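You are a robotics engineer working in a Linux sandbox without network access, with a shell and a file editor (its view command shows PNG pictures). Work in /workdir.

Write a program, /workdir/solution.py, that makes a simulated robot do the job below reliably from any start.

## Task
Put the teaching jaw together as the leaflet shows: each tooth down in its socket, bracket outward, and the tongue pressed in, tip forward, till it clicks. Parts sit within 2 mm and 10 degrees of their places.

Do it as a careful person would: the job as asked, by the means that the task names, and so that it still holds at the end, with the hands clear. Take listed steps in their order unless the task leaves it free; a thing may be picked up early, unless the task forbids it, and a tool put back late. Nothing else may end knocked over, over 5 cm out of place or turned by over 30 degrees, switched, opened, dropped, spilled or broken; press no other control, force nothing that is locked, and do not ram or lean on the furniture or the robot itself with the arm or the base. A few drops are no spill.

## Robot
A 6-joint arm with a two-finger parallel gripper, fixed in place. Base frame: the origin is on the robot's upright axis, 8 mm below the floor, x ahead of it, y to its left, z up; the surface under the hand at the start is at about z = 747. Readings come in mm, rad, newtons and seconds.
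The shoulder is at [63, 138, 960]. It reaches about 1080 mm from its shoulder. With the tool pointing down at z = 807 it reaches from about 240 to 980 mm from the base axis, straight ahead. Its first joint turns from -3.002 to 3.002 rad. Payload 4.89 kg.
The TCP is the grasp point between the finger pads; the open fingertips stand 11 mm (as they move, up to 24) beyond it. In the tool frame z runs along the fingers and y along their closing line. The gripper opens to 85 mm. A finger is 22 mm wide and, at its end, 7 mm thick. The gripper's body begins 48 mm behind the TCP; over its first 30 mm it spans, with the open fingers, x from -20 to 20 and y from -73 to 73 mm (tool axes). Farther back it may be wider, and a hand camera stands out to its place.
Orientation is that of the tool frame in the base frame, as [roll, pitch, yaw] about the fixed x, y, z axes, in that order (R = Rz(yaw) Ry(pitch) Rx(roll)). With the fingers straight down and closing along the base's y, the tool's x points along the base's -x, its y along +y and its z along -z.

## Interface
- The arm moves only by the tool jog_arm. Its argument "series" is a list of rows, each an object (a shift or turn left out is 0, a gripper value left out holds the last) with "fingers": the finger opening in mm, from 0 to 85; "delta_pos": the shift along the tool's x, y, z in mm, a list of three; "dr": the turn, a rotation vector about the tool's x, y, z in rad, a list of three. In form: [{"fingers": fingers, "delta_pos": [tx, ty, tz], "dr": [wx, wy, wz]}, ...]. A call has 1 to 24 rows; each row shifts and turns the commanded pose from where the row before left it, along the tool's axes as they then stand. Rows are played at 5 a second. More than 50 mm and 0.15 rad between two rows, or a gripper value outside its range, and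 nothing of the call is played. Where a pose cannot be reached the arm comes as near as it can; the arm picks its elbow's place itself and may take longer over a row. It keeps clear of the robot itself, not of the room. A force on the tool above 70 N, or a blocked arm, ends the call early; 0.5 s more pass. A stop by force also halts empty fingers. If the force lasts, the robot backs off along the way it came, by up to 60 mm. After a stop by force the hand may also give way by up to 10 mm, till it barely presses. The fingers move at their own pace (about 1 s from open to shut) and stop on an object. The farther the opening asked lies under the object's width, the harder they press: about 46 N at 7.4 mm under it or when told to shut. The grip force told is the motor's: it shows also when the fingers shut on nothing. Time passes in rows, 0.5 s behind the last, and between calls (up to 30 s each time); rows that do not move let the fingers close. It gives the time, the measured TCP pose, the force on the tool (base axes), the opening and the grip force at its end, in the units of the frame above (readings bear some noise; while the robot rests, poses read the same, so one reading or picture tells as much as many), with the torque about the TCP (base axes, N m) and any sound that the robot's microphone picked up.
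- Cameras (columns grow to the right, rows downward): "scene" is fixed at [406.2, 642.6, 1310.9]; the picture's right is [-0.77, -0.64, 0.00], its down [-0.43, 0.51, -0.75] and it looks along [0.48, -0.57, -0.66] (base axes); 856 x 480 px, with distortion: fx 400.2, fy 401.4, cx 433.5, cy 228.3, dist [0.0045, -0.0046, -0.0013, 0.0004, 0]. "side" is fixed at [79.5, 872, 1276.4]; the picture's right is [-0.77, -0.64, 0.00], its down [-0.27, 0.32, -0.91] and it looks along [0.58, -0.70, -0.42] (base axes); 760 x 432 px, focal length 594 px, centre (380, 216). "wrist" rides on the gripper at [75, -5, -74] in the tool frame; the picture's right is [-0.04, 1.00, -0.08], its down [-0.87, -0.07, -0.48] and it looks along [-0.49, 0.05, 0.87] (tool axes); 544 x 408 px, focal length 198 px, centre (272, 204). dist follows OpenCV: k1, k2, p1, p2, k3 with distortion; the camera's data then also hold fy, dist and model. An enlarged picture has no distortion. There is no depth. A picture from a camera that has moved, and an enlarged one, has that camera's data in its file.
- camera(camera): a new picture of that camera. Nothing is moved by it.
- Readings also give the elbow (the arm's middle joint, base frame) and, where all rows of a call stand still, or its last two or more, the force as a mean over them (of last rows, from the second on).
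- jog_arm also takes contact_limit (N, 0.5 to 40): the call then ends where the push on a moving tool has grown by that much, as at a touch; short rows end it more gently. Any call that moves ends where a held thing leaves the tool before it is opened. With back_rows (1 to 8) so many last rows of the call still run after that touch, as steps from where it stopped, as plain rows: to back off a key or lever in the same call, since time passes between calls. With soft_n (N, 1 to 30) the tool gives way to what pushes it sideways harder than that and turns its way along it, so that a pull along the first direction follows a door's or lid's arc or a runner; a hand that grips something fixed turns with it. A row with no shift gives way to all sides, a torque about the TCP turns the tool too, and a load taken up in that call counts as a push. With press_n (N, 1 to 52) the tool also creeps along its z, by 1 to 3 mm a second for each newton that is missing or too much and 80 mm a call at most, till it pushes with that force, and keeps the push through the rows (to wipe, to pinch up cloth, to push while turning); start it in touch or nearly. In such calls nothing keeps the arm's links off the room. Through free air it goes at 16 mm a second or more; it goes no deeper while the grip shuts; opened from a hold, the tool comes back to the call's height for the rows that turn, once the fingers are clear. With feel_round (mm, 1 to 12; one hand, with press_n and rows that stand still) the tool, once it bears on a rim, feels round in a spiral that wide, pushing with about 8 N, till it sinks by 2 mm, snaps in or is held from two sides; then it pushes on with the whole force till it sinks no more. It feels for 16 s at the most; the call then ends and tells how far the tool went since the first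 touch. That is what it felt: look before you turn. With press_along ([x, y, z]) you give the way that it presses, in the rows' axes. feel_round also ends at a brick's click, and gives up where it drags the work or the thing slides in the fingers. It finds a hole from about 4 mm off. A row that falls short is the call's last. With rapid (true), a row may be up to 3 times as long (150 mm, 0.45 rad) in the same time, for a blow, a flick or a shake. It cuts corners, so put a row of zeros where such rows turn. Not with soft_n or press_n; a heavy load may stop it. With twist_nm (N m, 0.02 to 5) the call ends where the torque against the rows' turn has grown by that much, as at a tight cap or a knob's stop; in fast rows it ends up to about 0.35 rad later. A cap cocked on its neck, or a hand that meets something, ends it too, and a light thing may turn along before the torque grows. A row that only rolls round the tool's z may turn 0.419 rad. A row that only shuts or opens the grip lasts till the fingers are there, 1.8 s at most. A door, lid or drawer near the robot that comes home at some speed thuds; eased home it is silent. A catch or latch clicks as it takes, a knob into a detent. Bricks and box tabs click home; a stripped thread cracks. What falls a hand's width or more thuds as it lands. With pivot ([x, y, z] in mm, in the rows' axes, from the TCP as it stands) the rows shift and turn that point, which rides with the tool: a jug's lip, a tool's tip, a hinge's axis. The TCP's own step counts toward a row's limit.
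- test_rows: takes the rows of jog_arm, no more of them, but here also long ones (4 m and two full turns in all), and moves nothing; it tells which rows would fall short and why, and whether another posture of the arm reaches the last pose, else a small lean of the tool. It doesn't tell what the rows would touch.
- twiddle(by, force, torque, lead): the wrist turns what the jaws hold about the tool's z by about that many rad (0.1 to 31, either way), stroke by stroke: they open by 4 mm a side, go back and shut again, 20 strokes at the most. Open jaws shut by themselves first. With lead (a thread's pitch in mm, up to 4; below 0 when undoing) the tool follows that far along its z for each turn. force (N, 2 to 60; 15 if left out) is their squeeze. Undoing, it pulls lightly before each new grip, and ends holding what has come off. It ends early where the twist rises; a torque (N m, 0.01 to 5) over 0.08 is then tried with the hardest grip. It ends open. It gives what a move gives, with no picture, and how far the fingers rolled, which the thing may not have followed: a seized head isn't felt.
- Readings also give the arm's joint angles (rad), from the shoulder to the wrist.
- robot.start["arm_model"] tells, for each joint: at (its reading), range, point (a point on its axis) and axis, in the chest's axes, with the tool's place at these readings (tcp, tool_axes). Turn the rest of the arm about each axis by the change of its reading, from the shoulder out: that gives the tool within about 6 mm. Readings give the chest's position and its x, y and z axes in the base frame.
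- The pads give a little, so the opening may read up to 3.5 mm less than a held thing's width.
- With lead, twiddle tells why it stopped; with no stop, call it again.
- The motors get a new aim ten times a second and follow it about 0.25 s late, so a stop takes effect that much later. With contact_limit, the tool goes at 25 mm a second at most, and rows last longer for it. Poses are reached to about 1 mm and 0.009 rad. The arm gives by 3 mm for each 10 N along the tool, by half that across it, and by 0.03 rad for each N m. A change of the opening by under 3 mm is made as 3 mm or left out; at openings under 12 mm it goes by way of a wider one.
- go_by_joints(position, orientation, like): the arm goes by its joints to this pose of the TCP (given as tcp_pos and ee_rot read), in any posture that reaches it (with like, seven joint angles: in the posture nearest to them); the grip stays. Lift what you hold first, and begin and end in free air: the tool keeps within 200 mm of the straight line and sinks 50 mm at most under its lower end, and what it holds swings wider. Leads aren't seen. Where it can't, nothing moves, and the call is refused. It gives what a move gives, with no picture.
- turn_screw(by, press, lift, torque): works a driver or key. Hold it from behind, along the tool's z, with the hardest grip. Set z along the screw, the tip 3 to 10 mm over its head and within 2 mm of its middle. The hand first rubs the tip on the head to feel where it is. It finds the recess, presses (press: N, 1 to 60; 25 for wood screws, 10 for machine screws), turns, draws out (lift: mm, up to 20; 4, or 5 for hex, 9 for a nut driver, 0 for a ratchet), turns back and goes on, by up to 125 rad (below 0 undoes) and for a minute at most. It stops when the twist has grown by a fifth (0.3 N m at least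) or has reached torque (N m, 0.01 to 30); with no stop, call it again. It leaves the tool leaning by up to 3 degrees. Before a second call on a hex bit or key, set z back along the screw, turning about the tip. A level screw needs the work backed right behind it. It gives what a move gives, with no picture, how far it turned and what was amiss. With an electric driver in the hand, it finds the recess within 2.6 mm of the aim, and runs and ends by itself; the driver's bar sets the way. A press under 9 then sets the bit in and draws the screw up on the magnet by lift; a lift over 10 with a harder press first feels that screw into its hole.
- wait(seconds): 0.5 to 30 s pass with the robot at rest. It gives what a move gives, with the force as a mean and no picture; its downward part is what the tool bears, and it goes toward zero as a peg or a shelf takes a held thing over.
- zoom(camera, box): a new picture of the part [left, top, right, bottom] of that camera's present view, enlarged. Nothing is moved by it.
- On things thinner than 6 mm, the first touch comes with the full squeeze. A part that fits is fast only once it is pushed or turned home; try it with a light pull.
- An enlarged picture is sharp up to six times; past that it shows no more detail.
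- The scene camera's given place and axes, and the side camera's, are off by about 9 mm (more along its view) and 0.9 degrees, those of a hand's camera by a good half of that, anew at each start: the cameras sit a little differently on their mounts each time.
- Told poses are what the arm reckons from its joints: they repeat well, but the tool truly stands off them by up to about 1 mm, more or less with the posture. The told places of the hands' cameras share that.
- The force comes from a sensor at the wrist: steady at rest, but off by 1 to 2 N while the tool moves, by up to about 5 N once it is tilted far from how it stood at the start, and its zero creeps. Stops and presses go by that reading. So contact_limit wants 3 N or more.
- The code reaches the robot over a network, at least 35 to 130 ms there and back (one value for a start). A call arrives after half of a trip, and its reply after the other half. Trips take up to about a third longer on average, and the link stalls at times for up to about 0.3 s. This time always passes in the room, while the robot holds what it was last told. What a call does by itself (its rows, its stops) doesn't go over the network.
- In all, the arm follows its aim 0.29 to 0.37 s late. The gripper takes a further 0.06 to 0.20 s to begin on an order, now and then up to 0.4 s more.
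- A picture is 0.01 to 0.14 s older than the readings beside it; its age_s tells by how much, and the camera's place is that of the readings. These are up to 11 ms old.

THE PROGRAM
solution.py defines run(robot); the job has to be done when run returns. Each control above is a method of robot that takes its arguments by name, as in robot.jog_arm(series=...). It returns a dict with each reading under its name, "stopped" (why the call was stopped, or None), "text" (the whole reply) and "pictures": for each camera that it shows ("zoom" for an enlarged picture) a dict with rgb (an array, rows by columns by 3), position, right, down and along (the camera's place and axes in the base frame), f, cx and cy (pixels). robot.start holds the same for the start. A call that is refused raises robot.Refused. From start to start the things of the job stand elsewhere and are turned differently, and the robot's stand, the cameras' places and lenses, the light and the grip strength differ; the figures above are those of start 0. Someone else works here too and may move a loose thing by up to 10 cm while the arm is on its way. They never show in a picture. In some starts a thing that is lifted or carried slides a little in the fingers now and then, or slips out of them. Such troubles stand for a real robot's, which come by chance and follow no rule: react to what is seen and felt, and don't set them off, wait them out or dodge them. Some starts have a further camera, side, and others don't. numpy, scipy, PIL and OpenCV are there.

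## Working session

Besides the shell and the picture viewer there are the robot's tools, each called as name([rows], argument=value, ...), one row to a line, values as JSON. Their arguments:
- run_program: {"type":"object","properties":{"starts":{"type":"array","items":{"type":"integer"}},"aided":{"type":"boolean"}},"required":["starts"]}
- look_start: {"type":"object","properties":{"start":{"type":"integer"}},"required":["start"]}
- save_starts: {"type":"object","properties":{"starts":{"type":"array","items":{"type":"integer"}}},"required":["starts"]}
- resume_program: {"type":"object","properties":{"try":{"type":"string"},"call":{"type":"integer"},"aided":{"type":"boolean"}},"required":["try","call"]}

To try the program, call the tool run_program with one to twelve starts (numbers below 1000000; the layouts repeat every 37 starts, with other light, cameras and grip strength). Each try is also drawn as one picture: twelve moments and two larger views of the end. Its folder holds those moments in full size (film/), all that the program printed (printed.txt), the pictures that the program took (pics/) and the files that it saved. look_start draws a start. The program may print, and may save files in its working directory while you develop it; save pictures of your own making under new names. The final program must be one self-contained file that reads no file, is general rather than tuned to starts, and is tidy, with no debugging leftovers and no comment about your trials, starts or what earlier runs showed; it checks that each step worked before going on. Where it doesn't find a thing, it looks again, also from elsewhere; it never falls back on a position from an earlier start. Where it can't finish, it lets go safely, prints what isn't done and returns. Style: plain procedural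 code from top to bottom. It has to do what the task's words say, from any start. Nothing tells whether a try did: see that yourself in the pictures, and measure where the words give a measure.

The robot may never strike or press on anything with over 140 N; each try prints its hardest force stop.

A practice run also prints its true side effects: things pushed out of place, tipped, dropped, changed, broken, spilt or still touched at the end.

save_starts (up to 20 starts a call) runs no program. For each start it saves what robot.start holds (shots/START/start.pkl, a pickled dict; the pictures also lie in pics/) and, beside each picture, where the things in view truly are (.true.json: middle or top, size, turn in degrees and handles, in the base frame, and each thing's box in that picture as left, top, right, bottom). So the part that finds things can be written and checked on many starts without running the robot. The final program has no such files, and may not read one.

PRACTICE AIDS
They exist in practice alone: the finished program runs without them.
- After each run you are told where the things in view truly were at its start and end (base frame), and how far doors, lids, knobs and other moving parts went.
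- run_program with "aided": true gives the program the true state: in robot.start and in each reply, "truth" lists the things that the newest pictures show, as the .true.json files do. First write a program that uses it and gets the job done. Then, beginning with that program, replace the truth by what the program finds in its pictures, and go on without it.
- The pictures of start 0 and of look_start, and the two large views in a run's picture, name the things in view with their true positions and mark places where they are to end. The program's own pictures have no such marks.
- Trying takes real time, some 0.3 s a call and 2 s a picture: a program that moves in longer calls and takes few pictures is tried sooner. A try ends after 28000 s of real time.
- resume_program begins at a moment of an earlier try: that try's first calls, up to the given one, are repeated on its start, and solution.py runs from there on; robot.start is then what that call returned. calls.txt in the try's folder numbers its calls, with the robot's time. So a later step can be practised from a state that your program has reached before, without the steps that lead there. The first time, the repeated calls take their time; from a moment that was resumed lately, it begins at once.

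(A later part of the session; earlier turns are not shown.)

View /workdir/runs/038_start1013/film.png

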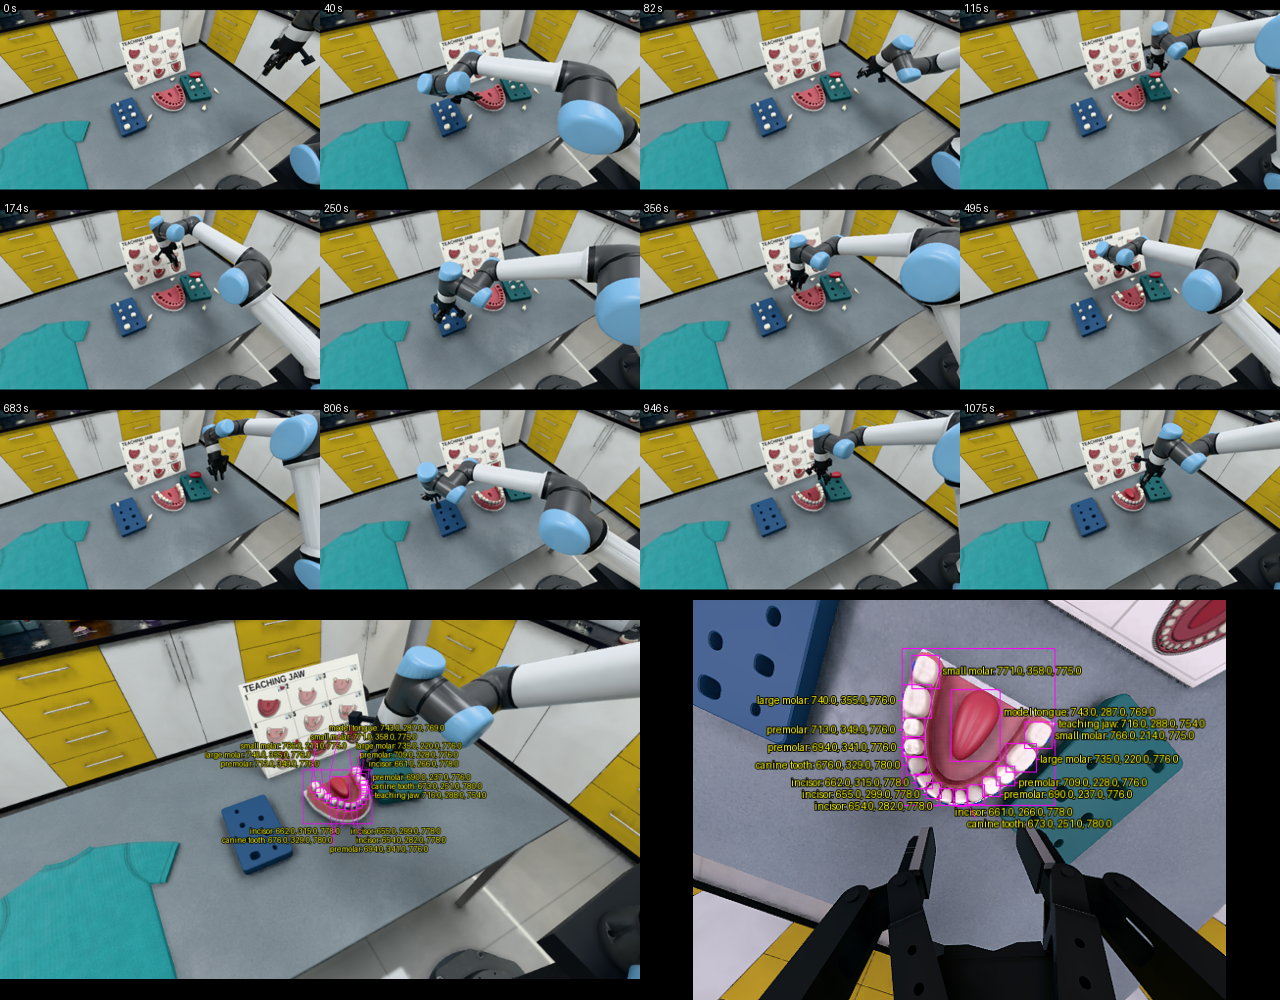

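run_program(starts=[2063,2064,2067,2068,2069,2070,2050,2055,2061,2065,2066,2071])

```text
start 2063: the program ran to its end; ended at 966 s after 493 calls; force stops 0; side effects: none; picture: runs/039_start2063/film.png
truly, at the start (base frame, mm): teaching jaw middle [741.0, 299.0, 756.0], turned -92.0 degrees; incisor middle [742.0, 442.0, 737.0], turned 126.0 degrees; incisor middle [871.0, 569.0, 766.0], turned -87.0 degrees; incisor middle [641.0, 152.0, 738.0], turned -180.0 degrees; incisor middle [806.0, 91.0, 767.0], turned 107.0 degrees; canine tooth middle [815.0, 571.0, 769.0], turned -65.0 degrees; canine tooth middle [757.0, 26.0, 770.0], turned 109.0 degrees; premolar middle [758.0, 573.0, 765.0], turned -84.0 degrees; premolar middle [906.0, -46.0, 740.0], turned -176.0 degrees; premolar middle [813.0, 512.0, 765.0], turned 88.0 degrees; premolar middle [864.0, 158.0, 740.0], turned -26.0 degrees; large molar middle [629.0, 506.0, 756.0], turned 173.0 degrees; large molar middle [813.0, 33.0, 765.0], turned 104.0 degrees; small molar middle [750.0, 84.0, 764.0], turned -173.0 degrees; small molar middle [756.0, 515.0, 764.0], turned -78.0 degrees; model tongue middle [873.0, 36.0, 772.0], turned -173.0 degrees
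truly, at the end (base frame, mm): teaching jaw middle [741.0, 299.0, 756.0], turned -92.0 degrees; incisor middle [677.0, 311.0, 781.0], turned -101.0 degrees; incisor middle [684.0, 328.0, 781.0], turned -121.0 degrees; incisor middle [676.0, 293.0, 781.0], turned -82.0 degrees; incisor middle [682.0, 276.0, 781.0], turned -59.0 degrees; canine tooth middle [698.0, 343.0, 784.0], turned -135.0 degrees; canine tooth middle [695.0, 260.0, 784.0], turned -43.0 degrees; premolar middle [738.0, 364.0, 780.0], turned -162.0 degrees; premolar middle [713.0, 246.0, 780.0], turned -32.0 degrees; premolar middle [717.0, 355.0, 780.0], turned -153.0 degrees; premolar middle [733.0, 236.0, 780.0], turned -22.0 degrees; large molar middle [760.0, 227.0, 779.0], turned -14.0 degrees; large molar middle [766.0, 370.0, 780.0], turned -170.0 degrees; small molar middle [793.0, 221.0, 779.0], turned -5.0 degrees; small molar middle [799.0, 373.0, 779.0], turned -180.0 degrees; model tongue middle [769.0, 298.0, 772.0], turned -92.0 degrees
The jaw is put together.

start 2064: the program ran to its end; ended at 868 s after 458 calls; force stops 0; side effects: none; picture: runs/039_start2064/film.png
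truly, at the start (base frame, mm): teaching jaw middle [683.0, 247.0, 772.0], turned -178.0 degrees; incisor middle [654.0, 387.0, 752.0], turned 63.0 degrees; incisor middle [677.0, 644.0, 752.0], turned -45.0 degrees; incisor middle [570.0, 9.0, 782.0], turned 94.0 degrees; incisor middle [685.0, 80.0, 783.0], turned -93.0 degrees; canine tooth middle [664.0, 546.0, 786.0], turned 66.0 degrees; canine tooth middle [630.0, 14.0, 785.0], turned 91.0 degrees; premolar middle [604.0, 544.0, 781.0], turned 93.0 degrees; premolar middle [770.0, -52.0, 755.0], turned -52.0 degrees; premolar middle [665.0, 484.0, 781.0], turned -81.0 degrees; premolar middle [758.0, 404.0, 755.0], turned -147.0 degrees; large molar middle [521.0, 391.0, 772.0], turned -10.0 degrees; large molar middle [689.0, 18.0, 782.0], turned -63.0 degrees; small molar middle [625.0, 75.0, 780.0], turned -94.0 degrees; small molar middle [606.0, 482.0, 780.0], turned 1.0 degrees; model tongue middle [752.0, 18.0, 789.0], turned -176.0 degrees
truly, at the end (base frame, mm): teaching jaw middle [683.0, 247.0, 772.0], turned -178.0 degrees; incisor middle [654.0, 307.0, 799.0], turned -146.0 degrees; incisor middle [671.0, 315.0, 799.0], turned -166.0 degrees; incisor middle [708.0, 308.0, 799.0], turned 148.0 degrees; incisor middle [690.0, 315.0, 799.0], turned 171.0 degrees; canine tooth middle [725.0, 295.0, 802.0], turned 135.0 degrees; canine tooth middle [638.0, 292.0, 802.0], turned -131.0 degrees; premolar middle [615.0, 250.0, 798.0], turned -110.0 degrees; premolar middle [625.0, 272.0, 798.0], turned -118.0 degrees; premolar middle [750.0, 254.0, 798.0], turned 112.0 degrees; premolar middle [739.0, 276.0, 798.0], turned 121.0 degrees; large molar middle [608.0, 221.0, 797.0], turned -98.0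 degrees; large molar middle [759.0, 225.0, 797.0], turned 103.0 degrees; small molar middle [604.0, 186.0, 796.0], turned -93.0 degrees; small molar middle [765.0, 191.0, 796.0], turned 95.0 degrees; model tongue middle [683.0, 217.0, 789.0], turned -178.0 degrees
The jaw is put together.

start 2067: the program ran to its end; ended at 942 s after 507 calls; force stops 0; side effects: none; picture: runs/039_start2067/film.png
truly, at the start (base frame, mm): teaching jaw middle [652.0, 270.0, 766.0], turned -95.0 degrees; incisor middle [583.0, 419.0, 748.0], turned 91.0 degrees; incisor middle [828.0, 510.0, 775.0], turned 63.0 degrees; incisor middle [617.0, -50.0, 775.0], turned -70.0 degrees; incisor middle [711.0, 32.0, 775.0], turned 99.0 degrees; canine tooth middle [777.0, 531.0, 779.0], turned -99.0 degrees; canine tooth middle [671.0, -37.0, 779.0], turned -47.0 degrees; premolar middle [725.0, 552.0, 774.0], turned 70.0 degrees; premolar middle [539.0, 110.0, 750.0], turned -55.0 degrees; premolar middle [755.0, 478.0, 775.0], turned 75.0 degrees; premolar middle [839.0, 33.0, 750.0], turned 44.0 degrees; large molar middle [674.0, 574.0, 775.0], turned -96.0 degrees; large molar middle [725.0, -24.0, 774.0], turned 107.0 degrees; small molar middle [657.0, 19.0, 774.0], turned 114.0 degrees; small molar middle [703.0, 499.0, 774.0], turned -136.0 degrees; model tongue middle [783.0, -13.0, 782.0], turned -164.0 degrees
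truly, at the end (base frame, mm): teaching jaw middle [652.0, 270.0, 766.0], turned -95.0 degrees; incisor middle [587.0, 267.0, 791.0], turned -85.0 degrees; incisor middle [593.0, 250.0, 791.0], turned -61.0 degrees; incisor middle [589.0, 285.0, 791.0], turned -110.0 degrees; incisor middle [598.0, 301.0, 791.0], turned -125.0 degrees; canine tooth middle [605.0, 234.0, 794.0], turned -46.0 degrees; canine tooth middle [612.0, 315.0, 794.0], turned -143.0 degrees; premolar middle [652.0, 333.0, 790.0], turned -164.0 degrees; premolar middle [631.0, 326.0, 790.0], turned -156.0 degrees; premolar middle [641.0, 208.0, 790.0], turned -26.0 degrees; premolar middle [622.0, 219.0, 790.0], turned -34.0 degrees; large molar middle [680.0, 338.0, 789.0], turned -174.0 degrees; large molar middle [667.0, 197.0, 789.0], turned -17.0 degrees; small molar middle [699.0, 191.0, 788.0], turned -10.0 degrees; small molar middle [712.0, 340.0, 788.0], turned 177.0 degrees; model tongue middle [680.0, 268.0, 782.0], turned -96.0 degrees
The jaw is put together.

start 2068: the program ran to its end; ended at 970 s after 501 calls; force stops 0; side effects: none; picture: runs/039_start2068/film.png
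truly, at the start (base frame, mm): teaching jaw middle [680.0, 280.0, 756.0], turned 84.0 degrees; incisor middle [902.0, 464.0, 737.0], turned -25.0 degrees; incisor middle [691.0, 662.0, 738.0], turned -102.0 degrees; incisor middle [540.0, 117.0, 738.0], turned 10.0 degrees; incisor middle [757.0, 83.0, 765.0], turned 90.0 degrees; canine tooth middle [735.0, 549.0, 769.0], turned 87.0 degrees; canine tooth middle [699.0, 24.0, 769.0], turned -63.0 degrees; premolar middle [680.0, 563.0, 764.0], turned -99.0 degrees; premolar middle [647.0, -66.0, 739.0], turned -80.0 degrees; premolar middle [721.0, 492.0, 766.0], turned 89.0 degrees; premolar middle [872.0, 192.0, 739.0], turned 99.0 degrees; large molar middle [624.0, 577.0, 766.0], turned -83.0 degrees; large molar middle [756.0, 24.0, 764.0], turned 99.0 degrees; small molar middle [699.0, 84.0, 764.0], turned -180.0 degrees; small molar middle [666.0, 505.0, 765.0], turned 99.0 degrees; model tongue middle [817.0, 20.0, 772.0], turned 180.0 degrees
truly, at the end (base frame, mm): teaching jaw middle [680.0, 280.0, 756.0], turned 84.0 degrees; incisor middle [740.0, 300.0, 781.0], turned 119.0 degrees; incisor middle [744.0, 264.0, 781.0], turned 73.0 degrees; incisor middle [746.0, 282.0, 781.0], turned 97.0 degrees; incisor middle [735.0, 248.0, 781.0], turned 52.0 degrees; canine tooth middle [720.0, 234.0, 784.0], turned 31.0 degrees; canine tooth middle [729.0, 317.0, 784.0], turned 133.0 degrees; premolar middle [678.0, 215.0, 780.0], turned 12.0 degrees; premolar middle [711.0, 332.0, 780.0], turned 145.0 degrees; premolar middle [692.0, 344.0, 780.0], turned 155.0 degrees; premolar middle [700.0, 223.0, 780.0], turned 23.0 degrees; large molar middle [650.0, 210.0, 779.0], turned 6.0 degrees; large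 molar middle [664.0, 355.0, 779.0], turned 163.0 degrees; small molar middle [632.0, 362.0, 779.0], turned 171.0 degrees; small molar middle [616.0, 209.0, 779.0], turned -3.0 degrees; model tongue middle [651.0, 283.0, 772.0], turned 84.0 degrees
The jaw is put together.

start 2069: the program ran to its end; ended at 946 s after 500 calls; force stops 0; side effects: none; picture: runs/039_start2069/film.png
truly, at the start (base frame, mm): teaching jaw middle [677.0, 267.0, 775.0], turned -89.0 degrees; incisor middle [512.0, 186.0, 755.0], turned -37.0 degrees; incisor middle [528.0, 75.0, 755.0], turned 92.0 degrees; incisor middle [715.0, 81.0, 786.0], turned -91.0 degrees; canine tooth middle [693.0, 543.0, 788.0], turned 91.0 degrees; canine tooth middle [664.0, 11.0, 789.0], turned -97.0 degrees; premolar middle [633.0, 542.0, 784.0], turned 91.0 degrees; premolar middle [835.0, -21.0, 758.0], turned 24.0 degrees; premolar middle [695.0, 481.0, 784.0], turned 64.0 degrees; premolar middle [826.0, 330.0, 758.0], turned -8.0 degrees; large molar middle [501.0, 374.0, 775.0], turned 97.0 degrees; large molar middle [723.0, 19.0, 783.0], turned 103.0 degrees; small molar middle [655.0, 72.0, 784.0], turned -172.0 degrees; small molar middle [635.0, 479.0, 783.0], turned -95.0 degrees; model tongue middle [786.0, 24.0, 792.0], turned 8.0 degrees; blue tooth rack middle [664.0, 511.0, 767.0], turned -89.0 degrees
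truly, at the end (base frame, mm): teaching jaw middle [677.0, 267.0, 775.0], turned -89.0 degrees; incisor middle [609.0, 256.0, 802.0], turned -77.0 degrees; incisor middle [616.0, 239.0, 802.0], turned -57.0 degrees; incisor middle [608.0, 276.0, 802.0], turned -101.0 degrees; incisor middle [615.0, 294.0, 802.0], turned -121.0 degrees; canine tooth middle [631.0, 222.0, 805.0], turned -41.0 degrees; canine tooth middle [629.0, 310.0, 805.0], turned -137.0 degrees; premolar middle [670.0, 335.0, 801.0], turned -158.0 degrees; premolar middle [650.0, 209.0, 801.0], turned -29.0 degrees; premolar middle [648.0, 325.0, 801.0], turned -152.0 degrees; premolar middle [673.0, 199.0, 801.0], turned -19.0 degrees; large molar middle [702.0, 192.0, 800.0], turned -9.0 degrees; large molar middle [699.0, 344.0, 800.0], turned -166.0 degrees; small molar middle [737.0, 188.0, 799.0], turned -1.0 degrees; small molar middle [734.0, 348.0, 799.0], turned -176.0 degrees; model tongue middle [707.0, 268.0, 792.0], turned -89.0 degrees
The jaw is put together.

start 2070: the program ran to its end; ended at 930 s after 489 calls; force stops 0; side effects: none; picture: runs/039_start2070/film.png
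truly, at the start (base frame, mm): teaching jaw middle [718.0, 259.0, 761.0], turned -82.0 degrees; incisor middle [659.0, 421.0, 743.0], turned -115.0 degrees; incisor middle [840.0, 618.0, 743.0], turned 130.0 degrees; incisor middle [665.0, 149.0, 743.0], turned -10.0 degrees; incisor middle [769.0, 28.0, 772.0], turned -82.0 degrees; canine tooth middle [757.0, 522.0, 774.0], turned -94.0 degrees; canine tooth middle [712.0, -29.0, 774.0], turned -98.0 degrees; premolar middle [706.0, 546.0, 770.0], turned -109.0 degrees; premolar middle [764.0, 127.0, 745.0], turned 148.0 degrees; premolar middle [732.0, 470.0, 770.0], turned 65.0 degrees; premolar middle [849.0, 294.0, 745.0], turned 156.0 degrees; large molar middle [523.0, 426.0, 761.0], turned -67.0 degrees; large molar middle [768.0, -30.0, 771.0], turned -112.0 degrees; small molar middle [713.0, 29.0, 769.0], turned -99.0 degrees; small molar middle [682.0, 494.0, 769.0], turned -93.0 degrees; model tongue middle [826.0, -35.0, 777.0], turned -1.0 degrees
truly, at the end (base frame, mm): teaching jaw middle [718.0, 259.0, 761.0], turned -82.0 degrees; incisor middle [654.0, 259.0, 786.0], turned -91.0 degrees; incisor middle [666.0, 226.0, 786.0], turned -50.0 degrees; incisor middle [657.0, 242.0, 786.0], turned -68.0 degrees; incisor middle [658.0, 277.0, 786.0], turned -113.0 degrees; canine tooth middle [680.0, 213.0, 789.0], turned -33.0 degrees; canine tooth middle [669.0, 294.0, 789.0], turned -130.0 degrees; premolar middle [704.0, 321.0, 785.0], turned -151.0 degrees; premolar middle [700.0, 203.0, 785.0], turned -21.0 degrees; premolar middle [685.0, 309.0, 785.0], turned -141.0 degrees; premolar middle [722.0, 196.0, 785.0], turned -13.0 degrees; large molar middle [730.0, 332.0, 784.0], turned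 -160.0 degrees; large molar middle [750.0, 192.0, 784.0], turned -4.0 degrees; small molar middle [761.0, 341.0, 784.0], turned -169.0 degrees; small molar middle [782.0, 193.0, 784.0], turned 5.0 degrees; model tongue middle [745.0, 263.0, 777.0], turned -82.0 degrees
The jaw is put together.

start 2050: the program ran to its end; ended at 1106 s after 548 calls; force stops 0; side effects: none; picture: runs/039_start2050/film.png
truly, at the start (base frame, mm): teaching jaw middle [707.0, 364.0, 762.0], turned -102.0 degrees; incisor middle [890.0, 665.0, 742.0], turned -26.0 degrees; incisor middle [800.0, 743.0, 742.0], turned -51.0 degrees; incisor middle [555.0, 204.0, 742.0], turned 114.0 degrees; incisor middle [737.0, 167.0, 772.0], turned 91.0 degrees; canine tooth middle [756.0, 643.0, 775.0], turned -125.0 degrees; canine tooth middle [672.0, 114.0, 775.0], turned 88.0 degrees; premolar middle [700.0, 659.0, 770.0], turned 74.0 degrees; premolar middle [542.0, 312.0, 745.0], turned 180.0 degrees; premolar middle [740.0, 585.0, 770.0], turned 74.0 degrees; premolar middle [851.0, 253.0, 745.0], turned 102.0 degrees; large molar middle [520.0, 509.0, 762.0], turned 30.0 degrees; large molar middle [730.0, 107.0, 771.0], turned -7.0 degrees; small molar middle [679.0, 174.0, 769.0], turned -89.0 degrees; small molar middle [683.0, 601.0, 770.0], turned 84.0 degrees; model tongue middle [790.0, 96.0, 778.0], turned 175.0 degrees
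truly, at the end (base frame, mm): teaching jaw middle [707.0, 364.0, 762.0], turned -102.0 degrees; incisor middle [644.0, 388.0, 788.0], turned -116.0 degrees; incisor middle [640.0, 370.0, 788.0], turned -90.0 degrees; incisor middle [643.0, 351.0, 788.0], turned -70.0 degrees; incisor middle [655.0, 403.0, 788.0], turned -136.0 degrees; canine tooth middle [653.0, 332.0, 791.0], turned -54.0 degrees; canine tooth middle [671.0, 416.0, 791.0], turned -150.0 degrees; premolar middle [716.0, 430.0, 787.0], turned -172.0 degrees; premolar middle [687.0, 301.0, 787.0], turned -34.0 degrees; premolar middle [693.0, 425.0, 787.0], turned -164.0 degrees; premolar middle [669.0, 316.0, 787.0], turned -43.0 degrees; large molar middle [714.0, 287.0, 786.0], turned -24.0 degrees; large molar middle [746.0, 432.0, 786.0], turned 179.0 degrees; small molar middle [746.0, 276.0, 785.0], turned -16.0 degrees; small molar middle [780.0, 429.0, 785.0], turned 171.0 degrees; model tongue middle [736.0, 358.0, 778.0], turned -101.0 degrees
The jaw is put together.

start 2055: the program ran to its end; ended at 944 s after 478 calls; force stops 0; side effects: none; picture: runs/039_start2055/film.png
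truly, at the start (base frame, mm): teaching jaw middle [696.0, 401.0, 772.0], turned -91.0 degrees; incisor middle [898.0, 656.0, 753.0], turned -173.0 degrees; incisor middle [783.0, 664.0, 783.0], turned -89.0 degrees; incisor middle [581.0, 292.0, 753.0], turned 150.0 degrees; incisor middle [755.0, 212.0, 782.0], turned -81.0 degrees; canine tooth middle [725.0, 672.0, 786.0], turned 109.0 degrees; canine tooth middle [700.0, 147.0, 785.0], turned -83.0 degrees; premolar middle [667.0, 680.0, 781.0], turned -93.0 degrees; premolar middle [584.0, 229.0, 755.0], turned 101.0 degrees; premolar middle [717.0, 612.0, 781.0], turned 77.0 degrees; premolar middle [824.0, 394.0, 755.0], turned -75.0 degrees; large molar middle [532.0, 524.0, 772.0], turned -105.0 degrees; large molar middle [759.0, 151.0, 782.0], turned 83.0 degrees; small molar middle [696.0, 208.0, 781.0], turned -105.0 degrees; small molar middle [659.0, 620.0, 781.0], turned -75.0 degrees; model tongue middle [821.0, 151.0, 789.0], turned 4.0 degrees
truly, at the end (base frame, mm): teaching jaw middle [696.0, 401.0, 772.0], turned -91.0 degrees; incisor middle [629.0, 393.0, 798.0], turned -82.0 degrees; incisor middle [637.0, 429.0, 798.0], turned -126.0 degrees; incisor middle [636.0, 375.0, 798.0], turned -58.0 degrees; incisor middle [629.0, 411.0, 798.0], turned -106.0 degrees; canine tooth middle [649.0, 359.0, 802.0], turned -41.0 degrees; canine tooth middle [651.0, 444.0, 802.0], turned -139.0 degrees; premolar middle [689.0, 335.0, 797.0], turned -22.0 degrees; premolar middle [668.0, 345.0, 797.0], turned -30.0 degrees; premolar middle [692.0, 467.0, 797.0], turned -161.0 degrees; premolar middle [670.0, 458.0, 797.0], turned -151.0 degrees; large molar middle [718.0, 326.0, 796.0], turned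 -13.0 degrees; large molar middle [721.0, 475.0, 796.0], turned -169.0 degrees; small molar middle [752.0, 321.0, 796.0], turned -4.0 degrees; small molar middle [754.0, 479.0, 796.0], turned -178.0 degrees; model tongue middle [725.0, 401.0, 789.0], turned -91.0 degrees
The jaw is put together.

start 2061: the program ran to its end; ended at 925 s after 482 calls; force stops 0; side effects: none; picture: runs/039_start2061/film.png
truly, at the start (base frame, mm): teaching jaw middle [737.0, 316.0, 755.0], turned -86.0 degrees; incisor middle [620.0, 445.0, 736.0], turned -71.0 degrees; incisor middle [803.0, 676.0, 737.0], turned 154.0 degrees; incisor middle [592.0, 173.0, 736.0], turned 42.0 degrees; incisor middle [776.0, 129.0, 766.0], turned -104.0 degrees; canine tooth middle [834.0, 577.0, 768.0], turned -69.0 degrees; canine tooth middle [715.0, 75.0, 768.0], turned 85.0 degrees; premolar middle [778.0, 585.0, 765.0], turned -70.0 degrees; premolar middle [581.0, 206.0, 739.0], turned 91.0 degrees; premolar middle [826.0, 518.0, 764.0], turned 82.0 degrees; premolar middle [830.0, 192.0, 739.0], turned 1.0 degrees; large molar middle [541.0, 450.0, 755.0], turned -112.0 degrees; large molar middle [772.0, 70.0, 765.0], turned -84.0 degrees; small molar middle [720.0, 133.0, 764.0], turned 63.0 degrees; small molar middle [769.0, 527.0, 763.0], turned -8.0 degrees; model tongue middle [831.0, 62.0, 771.0], turned 175.0 degrees
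truly, at the end (base frame, mm): teaching jaw middle [737.0, 316.0, 755.0], turned -87.0 degrees; incisor middle [673.0, 303.0, 781.0], turned -73.0 degrees; incisor middle [672.0, 321.0, 781.0], turned -100.0 degrees; incisor middle [681.0, 286.0, 781.0], turned -55.0 degrees; incisor middle [678.0, 338.0, 781.0], turned -123.0 degrees; canine tooth middle [690.0, 355.0, 784.0], turned -131.0 degrees; canine tooth middle [695.0, 272.0, 784.0], turned -39.0 degrees; premolar middle [728.0, 380.0, 780.0], turned -158.0 degrees; premolar middle [715.0, 260.0, 780.0], turned -27.0 degrees; premolar middle [708.0, 369.0, 780.0], turned -143.0 degrees; premolar middle [736.0, 251.0, 780.0], turned -19.0 degrees; large molar middle [764.0, 245.0, 779.0], turned -8.0 degrees; large molar middle [756.0, 389.0, 779.0], turned -165.0 degrees; small molar middle [797.0, 243.0, 778.0], turned 0.0 degrees; small molar middle [788.0, 396.0, 778.0], turned -174.0 degrees; model tongue middle [766.0, 317.0, 772.0], turned -87.0 degrees
The jaw is put together.

start 2065: the program ran to its end; ended at 1127 s after 584 calls; force stops 0; side effects: none; picture: runs/039_start2065/film.png
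truly, at the start (base frame, mm): teaching jaw middle [673.0, 389.0, 774.0], turned 71.0 degrees; incisor middle [585.0, 607.0, 784.0], turned -92.0 degrees; incisor middle [771.0, 646.0, 784.0], turned -92.0 degrees; incisor middle [600.0, 48.0, 754.0], turned 111.0 degrees; incisor middle [690.0, 192.0, 784.0], turned -105.0 degrees; canine tooth middle [712.0, 654.0, 788.0], turned -111.0 degrees; canine tooth middle [619.0, 143.0, 789.0], turned -129.0 degrees; premolar middle [652.0, 661.0, 785.0], turned -111.0 degrees; premolar middle [829.0, 143.0, 756.0], turned 59.0 degrees; premolar middle [704.0, 592.0, 783.0], turned -97.0 degrees; premolar middle [751.0, 194.0, 785.0], turned -80.0 degrees; large molar middle [464.0, 515.0, 774.0], turned -106.0 degrees; large molar middle [678.0, 131.0, 782.0], turned 79.0 degrees; small molar middle [631.0, 204.0, 783.0], turned 61.0 degrees; small molar middle [645.0, 600.0, 782.0], turned -7.0 degrees; model tongue middle [739.0, 116.0, 791.0], turned 169.0 degrees
truly, at the end (base frame, mm): teaching jaw middle [673.0, 389.0, 774.0], turned 71.0 degrees; incisor middle [741.0, 377.0, 800.0], turned 83.0 degrees; incisor middle [722.0, 344.0, 800.0], turned 35.0 degrees; incisor middle [740.0, 395.0, 800.0], turned 99.0 degrees; incisor middle [735.0, 358.0, 800.0], turned 64.0 degrees; canine tooth middle [704.0, 333.0, 804.0], turned 22.0 degrees; canine tooth middle [732.0, 416.0, 804.0], turned 118.0 degrees; premolar middle [657.0, 323.0, 799.0], turned 3.0 degrees; premolar middle [718.0, 435.0, 799.0], turned 132.0 degrees; premolar middle [700.0, 452.0, 799.0], turned 141.0 degrees; premolar middle [680.0, 326.0, 799.0], turned 11.0 degrees; large molar middle [675.0, 469.0, 798.0], turned 150.0 degrees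; large molar middle [626.0, 325.0, 798.0], turned -7.0 degrees; small molar middle [643.0, 484.0, 798.0], turned 157.0 degrees; small molar middle [592.0, 332.0, 798.0], turned -16.0 degrees; model tongue middle [645.0, 399.0, 791.0], turned 70.0 degrees
Looking again: stopped in row 5: the held thing left the tool; the commanded pose is now the measured one.
Looking again: stopped in row 5: the held thing left the tool; the commanded pose is now the measured one.
The jaw is put together.

start 2066: the program ran to its end; ended at 952 s after 489 calls; force stops 0; side effects: none; picture: runs/039_start2066/film.png
truly, at the start (base frame, mm): teaching jaw middle [679.0, 306.0, 766.0], turned -107.0 degrees; incisor middle [671.0, 442.0, 746.0], turned -156.0 degrees; incisor middle [826.0, 638.0, 746.0], turned -176.0 degrees; incisor middle [660.0, 15.0, 777.0], turned -93.0 degrees; incisor middle [770.0, 89.0, 776.0], turned -89.0 degrees; canine tooth middle [799.0, 569.0, 779.0], turned 75.0 degrees; canine tooth middle [718.0, 22.0, 780.0], turned -95.0 degrees; premolar middle [740.0, 576.0, 775.0], turned 90.0 degrees; premolar middle [899.0, -15.0, 749.0], turned 73.0 degrees; premolar middle [792.0, 508.0, 776.0], turned -108.0 degrees; premolar middle [886.0, 424.0, 749.0], turned -157.0 degrees; large molar middle [531.0, 419.0, 766.0], turned 171.0 degrees; large molar middle [777.0, 29.0, 776.0], turned 83.0 degrees; small molar middle [712.0, 82.0, 773.0], turned 96.0 degrees; small molar middle [733.0, 515.0, 773.0], turned 83.0 degrees; model tongue middle [839.0, 32.0, 782.0], turned -174.0 degrees
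truly, at the end (base frame, mm): teaching jaw middle [679.0, 306.0, 766.0], turned -107.0 degrees; incisor middle [613.0, 316.0, 792.0], turned -95.0 degrees; incisor middle [618.0, 334.0, 792.0], turned -116.0 degrees; incisor middle [615.0, 298.0, 792.0], turned -76.0 degrees; incisor middle [630.0, 349.0, 792.0], turned -138.0 degrees; canine tooth middle [623.0, 278.0, 795.0], turned -58.0 degrees; canine tooth middle [648.0, 360.0, 795.0], turned -153.0 degrees; premolar middle [655.0, 244.0, 791.0], turned -35.0 degrees; premolar middle [670.0, 368.0, 791.0], turned -168.0 degrees; premolar middle [693.0, 371.0, 791.0], turned -176.0 degrees; premolar middle [638.0, 260.0, 791.0], turned -50.0 degrees; large molar middle [680.0, 228.0, 790.0], turned -28.0 degrees; large molar middle [723.0, 371.0, 790.0], turned 176.0 degrees; small molar middle [711.0, 214.0, 789.0], turned -18.0 degrees; small molar middle [757.0, 365.0, 789.0], turned 167.0 degrees; model tongue middle [707.0, 298.0, 783.0], turned -106.0 degrees
The jaw is put together.

start 2071: the program ran to its end; ended at 1203 s after 626 calls; force stops 0; side effects: none; picture: runs/039_start2071/film.png
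truly, at the start (base frame, mm): teaching jaw middle [656.0, 347.0, 762.0], turned 178.0 degrees; incisor middle [882.0, 661.0, 742.0], turned -51.0 degrees; incisor middle [793.0, 715.0, 742.0], turned -170.0 degrees; incisor middle [871.0, 103.0, 742.0], turned -43.0 degrees; incisor middle [752.0, 171.0, 772.0], turned 94.0 degrees; canine tooth middle [747.0, 635.0, 776.0], turned 88.0 degrees; canine tooth middle [696.0, 105.0, 776.0], turned -59.0 degrees; premolar middle [689.0, 649.0, 771.0], turned -99.0 degrees; premolar middle [632.0, 163.0, 771.0], turned 100.0 degrees; premolar middle [733.0, 575.0, 771.0], turned 77.0 degrees; premolar middle [812.0, 270.0, 744.0], turned -67.0 degrees; large molar middle [686.0, 489.0, 762.0], turned -77.0 degrees; large molar middle [756.0, 109.0, 770.0], turned -84.0 degrees; small molar middle [692.0, 167.0, 770.0], turned -175.0 degrees; small molar middle [675.0, 589.0, 769.0], turned 77.0 degrees; model tongue middle [820.0, 109.0, 779.0], turned 4.0 degrees
truly, at the end (base frame, mm): teaching jaw middle [656.0, 347.0, 762.0], turned 178.0 degrees; incisor middle [649.0, 415.0, 789.0], turned -169.0 degrees; incisor middle [685.0, 407.0, 789.0], turned 146.0 degrees; incisor middle [668.0, 414.0, 789.0], turned 168.0 degrees; incisor middle [631.0, 409.0, 789.0], turned -149.0 degrees; canine tooth middle [614.0, 395.0, 792.0], turned -130.0 degrees; canine tooth middle [702.0, 392.0, 792.0], turned 127.0 degrees; premolar middle [724.0, 350.0, 788.0], turned 109.0 degrees; premolar middle [715.0, 372.0, 788.0], turned 120.0 degrees; premolar middle [600.0, 376.0, 788.0], turned -121.0 degrees; premolar middle [589.0, 355.0, 788.0], turned -113.0 degrees; large molar middle [579.0, 325.0, 787.0], turned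 -103.0 degrees; large molar middle [731.0, 320.0, 787.0], turned 100.0 degrees; small molar middle [574.0, 291.0, 786.0], turned -91.0 degrees; small molar middle [735.0, 286.0, 786.0], turned 92.0 degrees; model tongue middle [655.0, 317.0, 779.0], turned 177.0 degrees
Looking again: the fingers missed the incisor.
The jaw is put together.
```

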